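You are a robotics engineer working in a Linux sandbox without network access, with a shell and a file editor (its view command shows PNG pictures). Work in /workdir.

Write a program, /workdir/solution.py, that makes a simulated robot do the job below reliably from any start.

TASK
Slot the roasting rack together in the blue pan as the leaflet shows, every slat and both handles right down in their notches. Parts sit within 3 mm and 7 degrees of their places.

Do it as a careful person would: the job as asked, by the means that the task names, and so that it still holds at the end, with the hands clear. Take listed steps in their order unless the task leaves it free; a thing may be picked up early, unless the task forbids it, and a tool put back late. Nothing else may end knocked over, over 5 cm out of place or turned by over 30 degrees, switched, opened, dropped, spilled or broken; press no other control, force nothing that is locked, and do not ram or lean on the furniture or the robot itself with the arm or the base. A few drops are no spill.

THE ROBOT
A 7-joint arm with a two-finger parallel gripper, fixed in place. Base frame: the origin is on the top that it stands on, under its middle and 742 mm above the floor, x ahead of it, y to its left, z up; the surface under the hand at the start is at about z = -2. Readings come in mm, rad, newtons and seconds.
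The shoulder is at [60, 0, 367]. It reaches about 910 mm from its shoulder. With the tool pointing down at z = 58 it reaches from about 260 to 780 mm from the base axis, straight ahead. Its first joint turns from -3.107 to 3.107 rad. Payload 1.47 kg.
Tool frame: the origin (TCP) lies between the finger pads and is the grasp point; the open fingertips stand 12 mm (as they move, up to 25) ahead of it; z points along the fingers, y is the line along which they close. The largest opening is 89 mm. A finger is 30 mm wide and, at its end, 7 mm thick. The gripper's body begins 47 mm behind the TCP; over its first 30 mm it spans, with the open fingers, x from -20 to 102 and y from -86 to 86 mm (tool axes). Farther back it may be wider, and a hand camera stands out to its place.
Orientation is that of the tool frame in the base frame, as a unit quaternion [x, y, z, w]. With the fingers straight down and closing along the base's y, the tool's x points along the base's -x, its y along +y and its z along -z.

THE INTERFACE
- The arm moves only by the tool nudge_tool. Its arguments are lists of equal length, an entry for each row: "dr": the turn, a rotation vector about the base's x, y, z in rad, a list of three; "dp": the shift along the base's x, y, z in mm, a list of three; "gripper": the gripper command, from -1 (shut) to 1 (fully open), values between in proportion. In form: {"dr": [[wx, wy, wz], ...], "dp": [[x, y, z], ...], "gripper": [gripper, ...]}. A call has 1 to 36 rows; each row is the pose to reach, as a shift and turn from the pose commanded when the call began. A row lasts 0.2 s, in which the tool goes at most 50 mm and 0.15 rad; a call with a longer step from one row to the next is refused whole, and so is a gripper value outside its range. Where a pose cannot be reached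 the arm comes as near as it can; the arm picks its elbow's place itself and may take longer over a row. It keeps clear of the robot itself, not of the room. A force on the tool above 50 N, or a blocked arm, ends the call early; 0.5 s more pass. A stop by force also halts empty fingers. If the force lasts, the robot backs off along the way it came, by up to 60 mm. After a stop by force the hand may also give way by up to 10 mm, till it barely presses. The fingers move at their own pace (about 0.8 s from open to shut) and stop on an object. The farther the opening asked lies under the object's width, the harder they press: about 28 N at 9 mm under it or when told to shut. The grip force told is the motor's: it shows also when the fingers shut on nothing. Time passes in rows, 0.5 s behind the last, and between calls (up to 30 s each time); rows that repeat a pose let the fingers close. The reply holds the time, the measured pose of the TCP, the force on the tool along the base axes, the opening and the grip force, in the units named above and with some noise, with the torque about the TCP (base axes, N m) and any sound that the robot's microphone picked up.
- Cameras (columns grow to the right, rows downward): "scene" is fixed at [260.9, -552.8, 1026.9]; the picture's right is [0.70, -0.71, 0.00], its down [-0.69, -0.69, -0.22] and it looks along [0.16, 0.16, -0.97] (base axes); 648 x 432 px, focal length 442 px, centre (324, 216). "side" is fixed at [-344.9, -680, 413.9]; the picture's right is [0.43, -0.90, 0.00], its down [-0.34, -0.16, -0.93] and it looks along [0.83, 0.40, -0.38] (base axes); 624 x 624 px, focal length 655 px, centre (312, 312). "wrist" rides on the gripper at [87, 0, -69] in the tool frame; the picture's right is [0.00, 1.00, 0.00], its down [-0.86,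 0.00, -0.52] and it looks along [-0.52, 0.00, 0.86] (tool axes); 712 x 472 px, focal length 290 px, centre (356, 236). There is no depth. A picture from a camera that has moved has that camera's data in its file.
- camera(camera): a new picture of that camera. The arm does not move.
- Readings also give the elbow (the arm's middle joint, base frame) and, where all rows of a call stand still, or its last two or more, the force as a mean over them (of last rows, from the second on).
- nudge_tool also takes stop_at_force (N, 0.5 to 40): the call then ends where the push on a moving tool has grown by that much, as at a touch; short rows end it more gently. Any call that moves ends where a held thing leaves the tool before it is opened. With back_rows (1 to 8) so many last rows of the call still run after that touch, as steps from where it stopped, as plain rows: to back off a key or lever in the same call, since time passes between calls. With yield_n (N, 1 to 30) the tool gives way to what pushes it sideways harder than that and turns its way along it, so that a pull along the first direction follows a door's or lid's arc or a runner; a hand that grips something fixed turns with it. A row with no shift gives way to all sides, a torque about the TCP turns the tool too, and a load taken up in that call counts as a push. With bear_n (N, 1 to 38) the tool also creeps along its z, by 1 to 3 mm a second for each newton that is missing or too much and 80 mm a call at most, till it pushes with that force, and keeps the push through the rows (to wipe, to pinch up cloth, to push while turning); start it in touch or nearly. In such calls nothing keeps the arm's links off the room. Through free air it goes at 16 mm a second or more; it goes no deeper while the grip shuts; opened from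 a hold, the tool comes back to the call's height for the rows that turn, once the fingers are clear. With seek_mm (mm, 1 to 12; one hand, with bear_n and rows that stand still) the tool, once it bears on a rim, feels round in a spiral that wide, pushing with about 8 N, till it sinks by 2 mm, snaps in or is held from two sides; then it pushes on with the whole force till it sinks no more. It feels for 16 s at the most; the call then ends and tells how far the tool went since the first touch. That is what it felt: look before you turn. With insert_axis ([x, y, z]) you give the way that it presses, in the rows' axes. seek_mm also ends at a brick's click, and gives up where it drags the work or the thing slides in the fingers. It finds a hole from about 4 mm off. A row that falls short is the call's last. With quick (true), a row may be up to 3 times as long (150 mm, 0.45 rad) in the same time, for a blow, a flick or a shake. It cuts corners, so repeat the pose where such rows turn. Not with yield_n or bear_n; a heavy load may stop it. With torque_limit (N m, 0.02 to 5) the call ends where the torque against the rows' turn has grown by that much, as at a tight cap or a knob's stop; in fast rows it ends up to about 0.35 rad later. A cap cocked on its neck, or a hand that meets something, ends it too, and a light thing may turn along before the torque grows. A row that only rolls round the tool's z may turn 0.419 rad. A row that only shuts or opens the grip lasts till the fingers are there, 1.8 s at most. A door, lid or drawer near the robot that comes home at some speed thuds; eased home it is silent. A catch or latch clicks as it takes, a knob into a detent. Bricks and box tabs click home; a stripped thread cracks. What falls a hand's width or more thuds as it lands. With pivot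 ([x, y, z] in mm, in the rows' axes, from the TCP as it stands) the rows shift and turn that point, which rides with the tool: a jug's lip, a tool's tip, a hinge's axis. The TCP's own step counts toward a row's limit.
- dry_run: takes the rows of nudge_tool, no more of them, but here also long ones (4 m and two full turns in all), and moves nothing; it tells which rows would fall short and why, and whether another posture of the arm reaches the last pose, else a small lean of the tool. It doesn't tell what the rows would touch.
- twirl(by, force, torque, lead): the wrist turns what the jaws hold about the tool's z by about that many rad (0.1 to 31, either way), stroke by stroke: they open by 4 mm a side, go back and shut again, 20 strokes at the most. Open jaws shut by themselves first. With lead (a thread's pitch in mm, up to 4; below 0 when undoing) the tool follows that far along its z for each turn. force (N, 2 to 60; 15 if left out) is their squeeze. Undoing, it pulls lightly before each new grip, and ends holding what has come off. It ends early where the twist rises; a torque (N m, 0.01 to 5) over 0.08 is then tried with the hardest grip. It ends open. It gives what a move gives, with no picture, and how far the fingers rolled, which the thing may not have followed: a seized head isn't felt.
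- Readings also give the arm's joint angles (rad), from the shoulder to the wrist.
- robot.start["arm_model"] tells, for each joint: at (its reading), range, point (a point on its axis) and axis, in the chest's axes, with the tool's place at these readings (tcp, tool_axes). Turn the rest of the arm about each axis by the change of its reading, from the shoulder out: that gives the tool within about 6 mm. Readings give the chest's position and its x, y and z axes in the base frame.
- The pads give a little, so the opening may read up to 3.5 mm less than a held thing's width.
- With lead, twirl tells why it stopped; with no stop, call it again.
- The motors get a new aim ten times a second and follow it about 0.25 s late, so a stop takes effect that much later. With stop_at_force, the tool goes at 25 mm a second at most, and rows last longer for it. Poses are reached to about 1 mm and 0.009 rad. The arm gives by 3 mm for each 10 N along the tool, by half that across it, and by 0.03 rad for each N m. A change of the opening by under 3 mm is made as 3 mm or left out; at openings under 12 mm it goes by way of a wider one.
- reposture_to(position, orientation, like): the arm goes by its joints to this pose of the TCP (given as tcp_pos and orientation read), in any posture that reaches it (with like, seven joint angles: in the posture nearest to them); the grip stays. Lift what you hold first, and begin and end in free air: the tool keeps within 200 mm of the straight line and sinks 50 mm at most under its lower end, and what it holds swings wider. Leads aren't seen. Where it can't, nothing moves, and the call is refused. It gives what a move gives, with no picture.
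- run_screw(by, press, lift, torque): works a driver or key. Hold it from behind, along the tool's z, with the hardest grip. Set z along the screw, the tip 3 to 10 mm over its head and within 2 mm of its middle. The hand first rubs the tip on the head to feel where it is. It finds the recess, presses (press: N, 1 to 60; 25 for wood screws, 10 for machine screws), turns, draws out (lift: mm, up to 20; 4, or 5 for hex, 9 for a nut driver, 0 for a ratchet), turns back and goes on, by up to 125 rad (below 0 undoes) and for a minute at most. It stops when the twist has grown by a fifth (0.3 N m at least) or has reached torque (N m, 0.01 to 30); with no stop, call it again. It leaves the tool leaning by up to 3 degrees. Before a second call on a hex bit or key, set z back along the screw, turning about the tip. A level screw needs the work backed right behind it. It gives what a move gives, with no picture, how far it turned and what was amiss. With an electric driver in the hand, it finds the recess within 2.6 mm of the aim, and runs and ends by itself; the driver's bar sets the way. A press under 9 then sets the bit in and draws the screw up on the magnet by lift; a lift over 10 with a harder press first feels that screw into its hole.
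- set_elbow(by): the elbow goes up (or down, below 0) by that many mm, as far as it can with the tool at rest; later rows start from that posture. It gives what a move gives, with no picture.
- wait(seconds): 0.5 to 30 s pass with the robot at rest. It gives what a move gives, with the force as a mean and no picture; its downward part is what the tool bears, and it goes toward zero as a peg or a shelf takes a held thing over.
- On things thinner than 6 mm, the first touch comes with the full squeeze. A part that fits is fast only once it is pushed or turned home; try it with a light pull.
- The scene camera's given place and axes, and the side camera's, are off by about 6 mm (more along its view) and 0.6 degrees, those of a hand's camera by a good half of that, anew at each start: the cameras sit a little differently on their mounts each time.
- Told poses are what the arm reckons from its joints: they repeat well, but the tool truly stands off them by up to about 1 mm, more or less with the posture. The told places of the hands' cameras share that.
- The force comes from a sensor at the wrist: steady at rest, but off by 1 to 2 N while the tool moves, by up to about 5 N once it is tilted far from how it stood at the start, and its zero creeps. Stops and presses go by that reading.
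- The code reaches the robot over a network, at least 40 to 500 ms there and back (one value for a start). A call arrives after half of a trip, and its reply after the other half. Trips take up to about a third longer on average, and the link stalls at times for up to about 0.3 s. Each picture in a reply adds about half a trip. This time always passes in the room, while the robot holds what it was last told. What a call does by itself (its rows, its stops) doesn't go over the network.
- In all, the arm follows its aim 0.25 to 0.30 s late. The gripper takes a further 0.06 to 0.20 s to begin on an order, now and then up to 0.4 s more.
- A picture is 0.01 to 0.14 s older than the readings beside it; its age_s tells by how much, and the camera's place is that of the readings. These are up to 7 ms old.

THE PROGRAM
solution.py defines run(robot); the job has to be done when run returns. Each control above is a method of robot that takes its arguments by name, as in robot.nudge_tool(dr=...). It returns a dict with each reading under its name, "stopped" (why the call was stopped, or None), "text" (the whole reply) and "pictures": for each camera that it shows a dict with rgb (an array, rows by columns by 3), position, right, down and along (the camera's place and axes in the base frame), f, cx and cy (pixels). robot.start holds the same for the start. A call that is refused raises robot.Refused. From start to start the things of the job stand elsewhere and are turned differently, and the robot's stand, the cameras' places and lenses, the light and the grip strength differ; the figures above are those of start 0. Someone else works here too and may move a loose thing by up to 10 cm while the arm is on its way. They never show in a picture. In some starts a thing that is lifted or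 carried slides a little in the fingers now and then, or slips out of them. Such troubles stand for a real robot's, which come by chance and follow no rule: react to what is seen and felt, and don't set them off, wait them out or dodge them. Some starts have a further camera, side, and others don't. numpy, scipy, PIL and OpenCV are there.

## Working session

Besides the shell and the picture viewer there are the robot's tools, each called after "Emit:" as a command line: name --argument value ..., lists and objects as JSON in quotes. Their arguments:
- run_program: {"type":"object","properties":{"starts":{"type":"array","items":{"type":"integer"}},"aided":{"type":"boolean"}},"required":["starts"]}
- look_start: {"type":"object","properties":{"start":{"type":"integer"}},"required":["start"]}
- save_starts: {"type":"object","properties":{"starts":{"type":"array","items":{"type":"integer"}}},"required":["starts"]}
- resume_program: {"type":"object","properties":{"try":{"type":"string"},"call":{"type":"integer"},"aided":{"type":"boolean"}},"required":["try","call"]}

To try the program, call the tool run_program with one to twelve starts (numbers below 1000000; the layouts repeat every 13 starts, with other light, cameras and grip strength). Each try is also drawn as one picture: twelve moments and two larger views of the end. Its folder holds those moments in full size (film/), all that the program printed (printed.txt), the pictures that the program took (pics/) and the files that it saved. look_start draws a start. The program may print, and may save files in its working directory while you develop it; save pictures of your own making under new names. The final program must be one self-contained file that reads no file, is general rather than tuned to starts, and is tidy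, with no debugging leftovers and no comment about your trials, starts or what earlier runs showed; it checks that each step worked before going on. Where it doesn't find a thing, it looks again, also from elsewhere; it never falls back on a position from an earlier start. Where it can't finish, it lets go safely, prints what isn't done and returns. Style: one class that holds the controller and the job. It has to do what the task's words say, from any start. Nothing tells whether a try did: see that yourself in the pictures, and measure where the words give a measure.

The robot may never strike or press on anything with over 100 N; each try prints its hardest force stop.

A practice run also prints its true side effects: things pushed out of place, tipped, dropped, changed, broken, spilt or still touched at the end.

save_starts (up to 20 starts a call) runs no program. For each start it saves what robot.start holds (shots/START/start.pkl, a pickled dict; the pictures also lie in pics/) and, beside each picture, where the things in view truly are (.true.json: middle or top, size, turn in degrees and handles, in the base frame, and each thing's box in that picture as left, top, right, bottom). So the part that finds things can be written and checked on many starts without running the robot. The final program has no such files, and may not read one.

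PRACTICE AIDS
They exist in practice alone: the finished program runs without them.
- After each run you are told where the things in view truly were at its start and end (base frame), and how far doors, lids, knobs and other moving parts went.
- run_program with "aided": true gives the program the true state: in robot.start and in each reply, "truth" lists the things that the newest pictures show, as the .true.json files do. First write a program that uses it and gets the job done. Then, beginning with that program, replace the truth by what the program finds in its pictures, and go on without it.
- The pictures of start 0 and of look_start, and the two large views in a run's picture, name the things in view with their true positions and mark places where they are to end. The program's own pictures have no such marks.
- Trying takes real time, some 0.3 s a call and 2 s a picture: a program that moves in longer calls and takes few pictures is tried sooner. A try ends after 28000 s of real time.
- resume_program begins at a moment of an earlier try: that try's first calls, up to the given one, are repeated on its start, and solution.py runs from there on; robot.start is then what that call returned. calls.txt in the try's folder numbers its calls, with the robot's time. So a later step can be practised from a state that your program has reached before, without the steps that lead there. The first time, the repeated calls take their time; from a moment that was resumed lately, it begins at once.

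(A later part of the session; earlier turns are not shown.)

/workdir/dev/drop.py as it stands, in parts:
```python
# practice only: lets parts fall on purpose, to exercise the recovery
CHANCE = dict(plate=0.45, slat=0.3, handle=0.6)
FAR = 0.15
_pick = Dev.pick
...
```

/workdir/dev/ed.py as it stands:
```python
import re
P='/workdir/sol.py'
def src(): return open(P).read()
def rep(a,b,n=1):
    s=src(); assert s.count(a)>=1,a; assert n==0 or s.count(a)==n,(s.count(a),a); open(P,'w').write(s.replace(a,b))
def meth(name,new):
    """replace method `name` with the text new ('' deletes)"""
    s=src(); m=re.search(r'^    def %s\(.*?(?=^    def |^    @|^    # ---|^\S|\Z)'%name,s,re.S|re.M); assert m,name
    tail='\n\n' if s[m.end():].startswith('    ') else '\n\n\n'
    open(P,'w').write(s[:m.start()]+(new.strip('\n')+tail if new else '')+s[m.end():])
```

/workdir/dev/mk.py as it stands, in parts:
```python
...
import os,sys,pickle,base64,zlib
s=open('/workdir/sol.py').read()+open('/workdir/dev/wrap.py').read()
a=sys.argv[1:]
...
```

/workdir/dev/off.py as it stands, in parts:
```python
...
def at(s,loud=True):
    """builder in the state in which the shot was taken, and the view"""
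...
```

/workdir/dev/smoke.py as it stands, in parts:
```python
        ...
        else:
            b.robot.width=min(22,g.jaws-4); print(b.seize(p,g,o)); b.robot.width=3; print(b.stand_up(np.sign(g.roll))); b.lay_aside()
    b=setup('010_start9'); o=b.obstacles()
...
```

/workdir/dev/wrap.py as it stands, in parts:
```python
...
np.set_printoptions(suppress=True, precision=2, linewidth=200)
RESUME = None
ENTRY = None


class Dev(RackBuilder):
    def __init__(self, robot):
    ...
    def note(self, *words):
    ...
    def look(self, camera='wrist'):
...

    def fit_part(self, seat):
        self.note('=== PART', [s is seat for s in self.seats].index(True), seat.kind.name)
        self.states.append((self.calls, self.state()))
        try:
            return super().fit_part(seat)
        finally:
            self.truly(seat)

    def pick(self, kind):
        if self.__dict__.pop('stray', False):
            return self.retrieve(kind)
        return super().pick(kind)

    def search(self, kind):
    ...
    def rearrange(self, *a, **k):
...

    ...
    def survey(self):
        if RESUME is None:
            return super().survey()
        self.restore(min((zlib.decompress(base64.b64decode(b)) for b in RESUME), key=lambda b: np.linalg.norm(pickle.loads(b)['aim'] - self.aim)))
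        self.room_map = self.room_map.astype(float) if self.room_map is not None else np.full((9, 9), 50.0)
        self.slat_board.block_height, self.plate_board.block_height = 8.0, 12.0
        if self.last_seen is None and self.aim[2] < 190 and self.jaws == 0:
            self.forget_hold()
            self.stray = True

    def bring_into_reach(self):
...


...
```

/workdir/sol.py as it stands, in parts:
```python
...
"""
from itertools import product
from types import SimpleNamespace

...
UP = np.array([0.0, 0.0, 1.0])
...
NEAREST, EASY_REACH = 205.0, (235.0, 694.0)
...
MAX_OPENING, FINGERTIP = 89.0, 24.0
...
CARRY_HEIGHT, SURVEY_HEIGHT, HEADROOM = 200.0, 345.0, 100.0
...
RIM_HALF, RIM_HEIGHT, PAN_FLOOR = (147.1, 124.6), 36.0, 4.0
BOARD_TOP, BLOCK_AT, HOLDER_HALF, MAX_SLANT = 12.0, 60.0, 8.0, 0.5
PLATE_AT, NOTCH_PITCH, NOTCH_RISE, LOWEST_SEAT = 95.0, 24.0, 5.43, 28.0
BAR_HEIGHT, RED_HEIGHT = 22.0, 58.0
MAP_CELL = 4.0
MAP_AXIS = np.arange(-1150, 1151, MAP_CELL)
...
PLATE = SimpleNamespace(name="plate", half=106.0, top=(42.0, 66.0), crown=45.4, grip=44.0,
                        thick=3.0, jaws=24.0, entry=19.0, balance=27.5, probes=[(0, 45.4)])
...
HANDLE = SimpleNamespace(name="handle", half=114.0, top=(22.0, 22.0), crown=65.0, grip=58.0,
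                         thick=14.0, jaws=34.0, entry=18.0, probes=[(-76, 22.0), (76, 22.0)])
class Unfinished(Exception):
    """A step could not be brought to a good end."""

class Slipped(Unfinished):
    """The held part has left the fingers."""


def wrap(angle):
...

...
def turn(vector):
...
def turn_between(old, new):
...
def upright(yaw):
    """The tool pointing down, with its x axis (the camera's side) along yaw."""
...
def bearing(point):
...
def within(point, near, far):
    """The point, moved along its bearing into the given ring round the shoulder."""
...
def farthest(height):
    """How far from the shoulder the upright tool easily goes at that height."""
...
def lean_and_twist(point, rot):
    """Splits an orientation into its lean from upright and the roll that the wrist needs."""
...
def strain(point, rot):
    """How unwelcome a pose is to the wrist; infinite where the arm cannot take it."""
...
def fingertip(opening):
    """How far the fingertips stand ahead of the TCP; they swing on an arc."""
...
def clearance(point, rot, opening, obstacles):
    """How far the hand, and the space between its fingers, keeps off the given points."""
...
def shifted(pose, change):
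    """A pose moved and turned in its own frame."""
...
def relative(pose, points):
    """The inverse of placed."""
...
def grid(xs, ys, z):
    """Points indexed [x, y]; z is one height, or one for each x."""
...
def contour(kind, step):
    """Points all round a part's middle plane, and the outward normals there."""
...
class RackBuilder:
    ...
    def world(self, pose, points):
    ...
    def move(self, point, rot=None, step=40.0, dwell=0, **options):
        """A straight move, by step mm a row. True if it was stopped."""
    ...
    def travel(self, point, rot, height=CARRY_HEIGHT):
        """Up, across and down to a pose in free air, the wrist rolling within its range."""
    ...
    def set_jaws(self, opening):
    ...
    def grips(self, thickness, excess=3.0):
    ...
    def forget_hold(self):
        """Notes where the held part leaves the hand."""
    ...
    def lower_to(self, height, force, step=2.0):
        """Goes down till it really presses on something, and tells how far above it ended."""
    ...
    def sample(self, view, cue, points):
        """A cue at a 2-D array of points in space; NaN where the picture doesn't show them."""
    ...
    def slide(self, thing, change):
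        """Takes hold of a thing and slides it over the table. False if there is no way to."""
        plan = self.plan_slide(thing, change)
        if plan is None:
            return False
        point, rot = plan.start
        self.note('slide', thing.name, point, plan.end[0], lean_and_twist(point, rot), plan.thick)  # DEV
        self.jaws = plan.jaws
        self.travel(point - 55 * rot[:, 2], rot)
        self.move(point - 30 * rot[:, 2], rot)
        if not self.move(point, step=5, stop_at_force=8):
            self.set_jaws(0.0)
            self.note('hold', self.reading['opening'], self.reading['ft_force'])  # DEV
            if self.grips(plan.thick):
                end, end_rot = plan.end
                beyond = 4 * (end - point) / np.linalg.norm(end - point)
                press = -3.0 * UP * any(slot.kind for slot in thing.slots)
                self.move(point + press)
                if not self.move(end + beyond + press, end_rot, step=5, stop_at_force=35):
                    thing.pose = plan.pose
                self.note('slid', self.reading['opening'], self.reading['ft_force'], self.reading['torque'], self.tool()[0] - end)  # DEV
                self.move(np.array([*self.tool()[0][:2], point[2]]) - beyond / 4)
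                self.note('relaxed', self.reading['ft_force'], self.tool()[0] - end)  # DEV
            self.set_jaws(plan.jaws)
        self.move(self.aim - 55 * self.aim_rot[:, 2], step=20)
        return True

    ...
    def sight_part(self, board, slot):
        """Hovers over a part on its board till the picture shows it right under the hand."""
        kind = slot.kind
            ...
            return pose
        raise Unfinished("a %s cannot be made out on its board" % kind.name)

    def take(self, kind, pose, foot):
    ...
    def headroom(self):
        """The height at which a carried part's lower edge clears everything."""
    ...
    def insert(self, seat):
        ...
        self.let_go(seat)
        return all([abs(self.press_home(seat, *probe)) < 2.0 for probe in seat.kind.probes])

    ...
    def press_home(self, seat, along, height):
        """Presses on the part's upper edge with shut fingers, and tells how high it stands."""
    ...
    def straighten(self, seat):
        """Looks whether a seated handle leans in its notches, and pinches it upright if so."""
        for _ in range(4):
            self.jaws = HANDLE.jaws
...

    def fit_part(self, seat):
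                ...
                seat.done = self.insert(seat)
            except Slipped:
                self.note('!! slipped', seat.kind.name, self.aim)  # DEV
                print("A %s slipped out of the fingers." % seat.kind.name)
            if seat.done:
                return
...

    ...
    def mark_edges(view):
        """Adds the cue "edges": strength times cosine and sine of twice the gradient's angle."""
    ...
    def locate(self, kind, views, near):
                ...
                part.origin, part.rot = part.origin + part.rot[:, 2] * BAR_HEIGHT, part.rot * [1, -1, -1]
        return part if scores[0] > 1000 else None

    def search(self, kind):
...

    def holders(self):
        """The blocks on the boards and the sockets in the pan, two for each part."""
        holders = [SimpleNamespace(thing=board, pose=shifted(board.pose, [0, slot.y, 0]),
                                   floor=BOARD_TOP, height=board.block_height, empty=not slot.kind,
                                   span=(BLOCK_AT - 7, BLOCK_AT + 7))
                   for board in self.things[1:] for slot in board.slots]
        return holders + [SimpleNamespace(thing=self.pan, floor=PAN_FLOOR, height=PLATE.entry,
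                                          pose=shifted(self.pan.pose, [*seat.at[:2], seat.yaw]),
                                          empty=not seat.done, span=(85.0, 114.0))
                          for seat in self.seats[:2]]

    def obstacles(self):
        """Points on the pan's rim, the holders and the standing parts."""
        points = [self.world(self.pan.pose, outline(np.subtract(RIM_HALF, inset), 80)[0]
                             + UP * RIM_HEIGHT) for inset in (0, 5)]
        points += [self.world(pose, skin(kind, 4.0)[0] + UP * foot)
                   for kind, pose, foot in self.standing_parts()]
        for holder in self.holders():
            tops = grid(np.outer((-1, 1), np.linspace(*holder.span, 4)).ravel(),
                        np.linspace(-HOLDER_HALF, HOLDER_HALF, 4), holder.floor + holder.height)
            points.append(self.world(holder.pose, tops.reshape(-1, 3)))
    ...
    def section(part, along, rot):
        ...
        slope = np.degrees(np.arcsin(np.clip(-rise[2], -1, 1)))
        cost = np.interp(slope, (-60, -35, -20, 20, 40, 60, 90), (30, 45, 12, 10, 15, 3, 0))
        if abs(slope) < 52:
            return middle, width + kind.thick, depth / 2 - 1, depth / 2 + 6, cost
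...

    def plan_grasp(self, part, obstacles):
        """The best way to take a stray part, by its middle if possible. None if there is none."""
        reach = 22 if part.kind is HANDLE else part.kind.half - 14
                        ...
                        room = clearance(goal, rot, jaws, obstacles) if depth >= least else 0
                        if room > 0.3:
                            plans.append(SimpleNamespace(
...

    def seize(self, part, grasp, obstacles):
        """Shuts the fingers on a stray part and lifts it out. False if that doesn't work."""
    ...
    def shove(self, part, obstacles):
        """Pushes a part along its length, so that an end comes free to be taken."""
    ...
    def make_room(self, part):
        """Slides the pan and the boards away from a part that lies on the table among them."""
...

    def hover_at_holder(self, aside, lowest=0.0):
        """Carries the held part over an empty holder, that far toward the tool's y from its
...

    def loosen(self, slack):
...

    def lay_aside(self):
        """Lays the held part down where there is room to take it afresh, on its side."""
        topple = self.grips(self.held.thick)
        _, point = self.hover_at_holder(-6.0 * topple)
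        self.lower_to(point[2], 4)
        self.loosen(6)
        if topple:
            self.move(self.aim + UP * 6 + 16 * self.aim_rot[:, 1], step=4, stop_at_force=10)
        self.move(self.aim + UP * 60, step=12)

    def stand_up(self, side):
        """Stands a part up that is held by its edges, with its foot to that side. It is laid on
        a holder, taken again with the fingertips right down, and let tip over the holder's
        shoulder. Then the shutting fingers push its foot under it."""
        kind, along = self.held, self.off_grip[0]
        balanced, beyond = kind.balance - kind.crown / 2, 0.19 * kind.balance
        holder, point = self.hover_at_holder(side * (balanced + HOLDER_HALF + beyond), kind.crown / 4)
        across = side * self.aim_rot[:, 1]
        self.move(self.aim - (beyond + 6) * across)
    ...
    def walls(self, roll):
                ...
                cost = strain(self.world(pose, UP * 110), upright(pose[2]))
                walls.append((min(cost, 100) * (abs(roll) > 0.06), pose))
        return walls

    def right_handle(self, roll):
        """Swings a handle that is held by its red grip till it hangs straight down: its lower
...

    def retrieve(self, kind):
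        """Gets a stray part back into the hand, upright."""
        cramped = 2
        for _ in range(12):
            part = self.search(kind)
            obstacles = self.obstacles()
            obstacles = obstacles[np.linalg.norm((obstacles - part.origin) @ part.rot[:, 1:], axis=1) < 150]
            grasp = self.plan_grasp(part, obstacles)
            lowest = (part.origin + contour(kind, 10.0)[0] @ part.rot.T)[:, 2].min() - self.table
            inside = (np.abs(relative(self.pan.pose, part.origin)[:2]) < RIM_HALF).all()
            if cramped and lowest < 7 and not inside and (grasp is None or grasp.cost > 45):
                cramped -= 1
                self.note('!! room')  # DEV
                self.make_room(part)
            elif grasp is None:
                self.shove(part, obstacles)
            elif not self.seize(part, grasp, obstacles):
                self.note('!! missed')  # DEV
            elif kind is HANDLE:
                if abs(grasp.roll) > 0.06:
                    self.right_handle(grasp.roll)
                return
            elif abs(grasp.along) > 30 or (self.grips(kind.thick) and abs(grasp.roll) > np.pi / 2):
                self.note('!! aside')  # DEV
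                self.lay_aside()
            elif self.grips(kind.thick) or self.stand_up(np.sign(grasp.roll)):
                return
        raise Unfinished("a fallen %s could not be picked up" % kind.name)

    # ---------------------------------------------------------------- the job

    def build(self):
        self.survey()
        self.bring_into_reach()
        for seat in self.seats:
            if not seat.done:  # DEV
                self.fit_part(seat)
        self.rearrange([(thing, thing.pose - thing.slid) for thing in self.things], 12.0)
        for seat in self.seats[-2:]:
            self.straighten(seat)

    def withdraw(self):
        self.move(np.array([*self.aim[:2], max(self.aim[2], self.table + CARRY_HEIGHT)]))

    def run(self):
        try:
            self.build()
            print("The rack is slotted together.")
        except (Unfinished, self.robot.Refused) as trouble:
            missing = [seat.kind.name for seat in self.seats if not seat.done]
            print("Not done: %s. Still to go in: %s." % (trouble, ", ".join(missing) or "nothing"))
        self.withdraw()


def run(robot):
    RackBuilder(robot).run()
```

```bash
cd /workdir && cat > dev/p.py <<'E'
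from ed import *
rep("        return part if scores[0] > 1000 else None\n","        return part if scores[0] > 2000 and outlined > 0.6 else None\n")
rep("from itertools import product\n","from contextlib import suppress\nfrom itertools import product\n")
rep('''class Slipped(Unfinished):
    """The held part has left the fingers."""''','''class Astray(Unfinished):
    """A part is neither in the fingers nor where it belongs."""''')
rep('''                self.forget_hold()
                raise Slipped("a part slipped out of the fingers")''','''                name = self.held.name
                self.forget_hold()
                raise Astray("a %s slipped out of the fingers" % name)''')
rep('''            except Slipped:
                self.note('!! slipped', seat.kind.name, self.aim)  # DEV
                print("A %s slipped out of the fingers." % seat.kind.name)
''','''            except Astray as trouble:
                self.note('!! slipped', seat.kind.name)  # DEV
                print("Looking for it: %s." % trouble)
''')
rep('''        raise Unfinished("a %s cannot be made out on its board" % kind.name)
''','''        slot.kind, self.last_seen = None, expected
        raise Astray("a %s is not in its slot" % kind.name)
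''')
rep("return all([abs(self.press_home(seat, *probe)) < 2.0 for probe in seat.kind.probes])","return all(-3.5 < self.press_home(seat, *probe) < 2.0 for probe in seat.kind.probes)")
rep('''"""Looks whether a seated handle leans in its notches, and pinches it upright if so."""
        for _ in range(4):''','''"""Looks whether a seated handle leans in its notches. If so, the fingers close in on
        its red grip, short of squeezing it, so that it settles upright."""
        for _ in range(6):''')
rep('''                self.set_jaws(0.0)
                self.move(self.aim - UP)
                self.set_jaws(HANDLE.thick + 11)
''','''                self.jaws = HANDLE.thick + 2.5
                self.move(self.aim, dwell=5)
                self.set_jaws(HANDLE.thick + 11)
''')
rep("        cost = np.interp(slope, (-60, -35, -20, 20, 40, 60, 90), (30, 45, 12, 10, 15, 3, 0))\n",
'''        cost = np.interp(slope, (-60, -40, -20, -12, -8, 12, 25, 40, 60, 90),
                         (30, 40, 55, 40, 12, 10, 25, 15, 3, 0))
''')
rep('''    def plan_grasp(self, part, obstacles):
        """The best way to take a stray part, by its middle if possible. None if there is none."""''','''    def plan_grasp(self, part, obstacles, margin=0.5):
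        """The best way to take a stray part, by its middle if possible, with the hand keeping
        that far off the obstacles. None if there is none."""''')
rep("if room > 0.3:","if room > margin:")
meth('holders','''
    def holders(self):
        """The blocks on the boards and the sockets in the pan, two for each part."""
        holders = [SimpleNamespace(pose=shifted(board.pose, [0, slot.y, 0]), floor=BOARD_TOP,
                                   height=board.block_height, span=(BLOCK_AT - 7, BLOCK_AT + 7),
                                   empty=not slot.kind)
                   for board in self.things[1:] for slot in board.slots]
        return holders + [SimpleNamespace(pose=shifted(self.pan.pose, [*seat.at[:2], seat.yaw]),
                                          floor=PAN_FLOOR, height=PLATE.entry, span=(85.0, 114.0),
                                          empty=not seat.done) for seat in self.seats[:2]]

    def lanes(self, kind):
        """The strips of bare floor on which a part can lie flat."""
        if kind is PLATE:
            return [SimpleNamespace(pose=self.pan.pose + [0, 0, np.pi / 2], floor=PAN_FLOOR)]
        slots = self.plate_board.slots
        return [SimpleNamespace(pose=shifted(self.plate_board.pose, [0, (a.y + b.y) / 2, 0]),
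                                floor=BOARD_TOP)
                for a, b in zip(slots, slots[1:]) if not (a.kind or b.kind)]
''')
meth('hover_at_holder','''
    def hover_at(self, places, aside):
        """Carries the held part over the handiest of some places, that far toward the tool's y
        from its middle. Tells the place and where the tool is with its fingertips on the floor."""
        opening = self.reading["opening"] + 6
        obstacles, plans = self.obstacles(), []
        for place, flip, along in product(places, (0, np.pi), (0, 10, -10, 24, -24)):
            pose = place.pose + [0, 0, flip]
            point = self.world(pose, [self.off_grip[0] + along, -aside,
                                      place.floor + fingertip(opening)])
            rot = upright(pose[2])
            room = min(clearance(point + share * aside * rot[:, 1], rot, opening, obstacles)
                       for share in (0, -1))
            swing = np.linalg.norm(turn_between(self.aim_rot, rot))
            way = np.linalg.norm((point - self.aim)[:2])
            cost = strain(point, rot) + 0.1 * way + 3 * swing + abs(along) + 25 * max(0, 3 - room)
            plans.append((cost, place, point, rot, way + 150 * swing > 110))
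        cost, place, point, rot, far = min(plans, key=lambda plan: plan[0], default=[np.inf] * 5)
        if cost == np.inf:
            raise Unfinished("there is no place to lay a fallen %s down" % self.held.name)
        self.note('place', point, cost)  # DEV
        self.travel(np.array([*point[:2], max(self.aim[2], point[2] + 45)]), rot,
                    far * (self.headroom() + 45))
        return place, point
''')
meth('lay_aside','''
    def lay_aside(self):
        """Lays the held part on its side, where there is room to take it afresh."""
        kind, topple = self.held, self.grips(self.held.thick)
        if topple:
            _, point = self.hover_at(self.lanes(kind), -kind.top[1] / 2 - 1.5)
        else:
            _, point = self.hover_at([holder for holder in self.holders() if holder.empty], 0.0)
        self.lower_to(point[2] - 3, 4)
        self.loosen(6)
        if topple:
            self.move(np.array([*self.aim[:2], max(self.aim[2], point[2] + 0.6 * kind.crown)]))
            self.move(self.aim + 11 * self.aim_rot[:, 1], step=4, stop_at_force=10)
        self.move(self.aim + UP * 60, step=12)
''')
rep('''        holder, point = self.hover_at_holder(side * (balanced + HOLDER_HALF + beyond), kind.crown / 4)
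''','''        holders = [h for h in self.holders() if h.empty and h.height >= kind.crown / 4]
        holder, point = self.hover_at(holders, side * (balanced + HOLDER_HALF + beyond))
''')
rep('''    def retrieve(self, kind):''','''    def roll_in_hand(self):
        """By how much the held handle's bar is swung aside, seen askew to what lies below."""
        twist = lean_and_twist(self.aim, self.aim_rot)[1]
        yaw = bearing(self.aim) - twist + 0.4 * np.sign(twist)
        point = np.array([*self.aim[:2], self.table + self.headroom() + RED_HEIGHT + 20])
        self.travel(within(point, EASY_REACH[0], farthest(point[2])), upright(yaw), height=0.0)
        view = self.look()
        self.mark_edges(view)
        point, rot = view.tool
        rolls = np.arange(-0.6, 0.6, 0.003)
        xs = np.arange(64, HANDLE.half - 3) - self.off_grip[0]
        sides = []
        for y in (-1.5, 1.5):
            edge = grid(xs, [y], RED_HEIGHT - BAR_HEIGHT)[:, 0] @ turn(np.outer(rolls, [1, 0, 0]))
            cue = self.sample(view, "edges", point + (edge + UP * self.off_grip[2]) @ rot.T)
            sides.append(np.nan_to_num(cue[..., 0]).mean(1))
        scores = np.sum(sides, axis=0) + np.min(sides, axis=0)
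        self.note('roll', np.degrees(rolls[np.argmax(scores)]), scores.max())  # DEV
        return rolls[np.argmax(scores)]

    def hang_straight(self, roll):
        """Turns the held handle back from that roll, till the picture shows it nearly straight."""
        for _ in range(4):
            if abs(roll) > MAX_ROLL:
                self.right_handle(roll)
            roll = self.roll_in_hand()
            if abs(roll) <= MAX_ROLL:
                self.off_grip[1] = (RED_HEIGHT - 8) * np.sin(roll)
                return
        raise Unfinished("a fallen handle does not hang straight in the fingers")

    def retrieve(self, kind):''')
rep("BAR_HEIGHT, RED_HEIGHT = 22.0, 58.0\n","BAR_HEIGHT, RED_HEIGHT, MAX_ROLL = 22.0, 58.0, 0.08\n")
rep("walls.append((min(cost, 100) * (abs(roll) > 0.06), pose))","walls.append((min(cost + 10, 100) * (abs(roll) > MAX_ROLL), pose))")
meth('retrieve','''
    def retrieve(self, kind):
        """Gets a stray part back into the hand, upright."""
        widened = misses = 0
        for _ in range(12):
            part = self.search(kind)
            obstacles = self.obstacles()
            apart = np.linalg.norm((obstacles - part.origin) @ part.rot[:, 1:], axis=1)
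            obstacles = obstacles[apart < 150]
            grasp = self.plan_grasp(part, obstacles, 0.5 + 1.5 * misses)
            lowest = (part.origin + contour(kind, 10.0)[0] @ part.rot.T)[:, 2].min() - self.table
            in_pan = (np.abs(relative(self.pan.pose, part.origin)[:2]) < RIM_HALF).all()
            if widened < 2 and lowest < 7 and not in_pan and (grasp is None or grasp.cost > 45):
                widened += 1
                self.note('!! room')  # DEV
                self.make_room(part)
            elif grasp is None:
                misses = 0
                self.shove(part, obstacles)
            elif not self.seize(part, grasp, obstacles):
                misses += 1
                self.note('!! missed')  # DEV
            elif kind is HANDLE:
                self.hang_straight(grasp.roll)
                return
            elif abs(grasp.along) > 30 or (self.grips(kind.thick) and abs(grasp.roll) > np.pi / 2):
                self.note('!! aside')  # DEV
                self.lay_aside()
            elif self.grips(kind.thick) or self.stand_up(np.sign(grasp.roll)):
                return
        raise Unfinished("a fallen %s could not be picked up" % kind.name)
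''')
meth('build','''
    def build(self):
        self.survey()
        self.bring_into_reach()
        for seat in self.seats:
            self.fit_part(seat)
        self.put_back()
        for seat in self.seats[-2:]:
            self.straighten(seat)

    def put_back(self):
        """Undoes the sliding of the pan and the boards."""
        for _ in range(2):
            self.rearrange([(thing, thing.pose - thing.slid) for thing in self.things
                            if thing.slid.any()], 12.0)
''')
meth('withdraw','''
    def withdraw(self):
        """Lays down what the hand still holds, and lifts it clear."""
        with suppress(Unfinished, self.robot.Refused):
            if self.held:
                self.lay_aside()
        with suppress(Unfinished, self.robot.Refused):
            if self.held:
                self.lower_to(self.table + FINGERTIP, 4)
                self.loosen(10)
        with suppress(Unfinished, self.robot.Refused):
            self.move(np.array([*self.aim[:2], max(self.aim[2], self.table + CARRY_HEIGHT)]))
''')
meth('run','''
    def run(self):
        try:
            self.build()
            print("The rack is slotted together.")
        except (Unfinished, self.robot.Refused) as trouble:
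            missing = [seat.kind.name for seat in self.seats if not seat.done]
            print("Not done: %s. Still to go in: %s." % (trouble, ", ".join(missing) or "nothing"))
            self.withdraw()
            with suppress(Unfinished, self.robot.Refused):
                self.put_back()
        self.withdraw()
        for thing in self.things:
            if np.linalg.norm(thing.slid[:2]) > 30:
                print("Not done: the %s is not back in its place." % thing.name)
''')
s=open('/workdir/dev/wrap.py').read()
s=s.replace("""    def fit_part(self, seat):
""","""    def fit_part(self, seat):
        if seat.done:
            return
""")
s=s.replace("RESUME = None\n","RESUME = None\n_print = print\ndef print(*a):\n    if not str(a[0]).startswith('Looking'): _print(*a)\n")
open('/workdir/dev/wrap.py','w').write(s)
s=open('/workdir/dev/drop.py').read().replace('Slipped','Astray')
open('/workdir/dev/drop.py','w').write(s)
E
cd dev && python3 p.py && cd .. && cat dev/smoke.py && python3 dev/smoke.py | tail -20
```

```text
"""kinematic smoke test of the recovery code"""
from off import *
class Kin:
    Refused=RuntimeError
    def __init__(s,r): s.r=dict(r); s.width=3; s.n=0
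    def nudge_tool(s,dp,dr,gripper,**k):
        s.n+=1; r=s.r=dict(s.r)
        assert np.linalg.norm(np.diff([[0,0,0]]+dp,axis=0),axis=1).max()<=50
        r['tcp_pos']=r['tcp_pos']+np.array(dp[-1]); R=Rotation.from_rotvec(dr[-1])*Rotation.from_quat(r['orientation']); r['orientation']=R.as_quat()
        r['joint angles']=[0]*6+[lean_and_twist(r['tcp_pos'],R.as_matrix())[1]]
        r['opening']=max(s.width,(gripper[-1]+1)*44.5); r['stopped']=None; return r
def setup(run):
    S=[s for s in load(run) if s['tag']=='fit_part'][1]
    b,_=at(S,len(sys.argv)>1); b.slat_board.block_height, b.plate_board.block_height = 8.0, 12.0
    b.room = lambda p: np.full(p.shape[:-1], 50.0); b.robot=Kin(S['last']); b.aim,b.aim_rot=b.tool(); return b
def lying(b,k,board,y,z,roll,x=0):
    return SimpleNamespace(kind=k,origin=b.world(board.pose,[x,y,z]),rot=turn(UP*board.pose[2])@turn([np.radians(roll),0,0]))
if __name__=='__main__':
    b=setup('010_start10'); y=[s.y for s in b.slat_board.slots if not s.kind][0]; s=np.sign(y); o=b.obstacles()
    for yy,z,roll in ((y+s*11,21.5,90*s),(y-s*3,21.5,90*s),(y-s*11,13.5,57*s),(y+s*19,13.5,55*s),(y+s*2,26,-125*s)):
        p=lying(b,SLAT,b.slat_board,yy,z,roll); g=b.plan_grasp(p,o); print('slat',g and (g.cost,g.along,g.jaws,g.roll))
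        if g is None: t=time.time(); b.shove(p,o); print(time.time()-t)
        else:
            b.robot.width=min(22,g.jaws-4); print(b.seize(p,g,o)); b.robot.width=3; print(b.stand_up(np.sign(g.roll))); b.lay_aside()
    b=setup('010_start9'); o=b.obstacles()
    for yy,z,roll in ((25,25.5,75),(50,25.5,90),(5,25.5,-90),(34,13,-38)):
        p=lying(b,PLATE,b.plate_board,yy,z,roll); g=b.plan_grasp(p,o); print('plate',g and (g.cost,g.along,g.jaws,g.roll))
        if g is None: b.shove(p,o)
        else: b.robot.width=min(44,g.jaws-4); print(b.seize(p,g,o)); b.robot.width=3; print(b.stand_up(np.sign(g.roll)))
    b=setup('010_start18'); o=b.obstacles()
    for roll in (98,-98):
        p=lying(b,HANDLE,b.plate_board,-20,26,roll); g=b.plan_grasp(p,o); print('handle',g and (g.cost,g.along,g.jaws,g.roll))
        b.robot.width=14; print(b.seize(p,g,o)); b.right_handle(g.roll); b.forget_hold()
slat None
1.7883670330047607
slat (np.float64(20.725417545540086), np.float64(-0.0), np.float64(26.56388884149084), np.float64(-0.9599310885968814))
True
True
slat (np.float64(42.237788787180854), np.float64(-0.0), np.float64(29.75469224748952), np.float64(1.7316615649929121))
True
True
plate None
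plate (np.float64(16.23657095202688), np.float64(0.0), np.float64(53.39622641509435), np.float64(-1.5707963267948963))
True
True
plate (np.float64(16.236634655248118), np.float64(0.0), np.float64(53.39622641509435), np.float64(1.5707963267948963))
True
True
plate None
handle (np.float64(41.76010428280815), np.float64(-0.0), 22.0, np.float64(1.7104226669544431))
True
handle (np.float64(39.66479337021268), np.float64(0.0), 22.0, np.float64(1.7104226669544431))
True
```

```bash
cd /workdir && sed -i 's/^FAR = 0.15/FAR = 0.25/; s/plate=0.45, slat=0.3, handle=0.6/plate=0.4, slat=0.25, handle=0.8/' dev/drop.py && python3 dev/mk.py dev/drop.py
```

```text
(no output)
```

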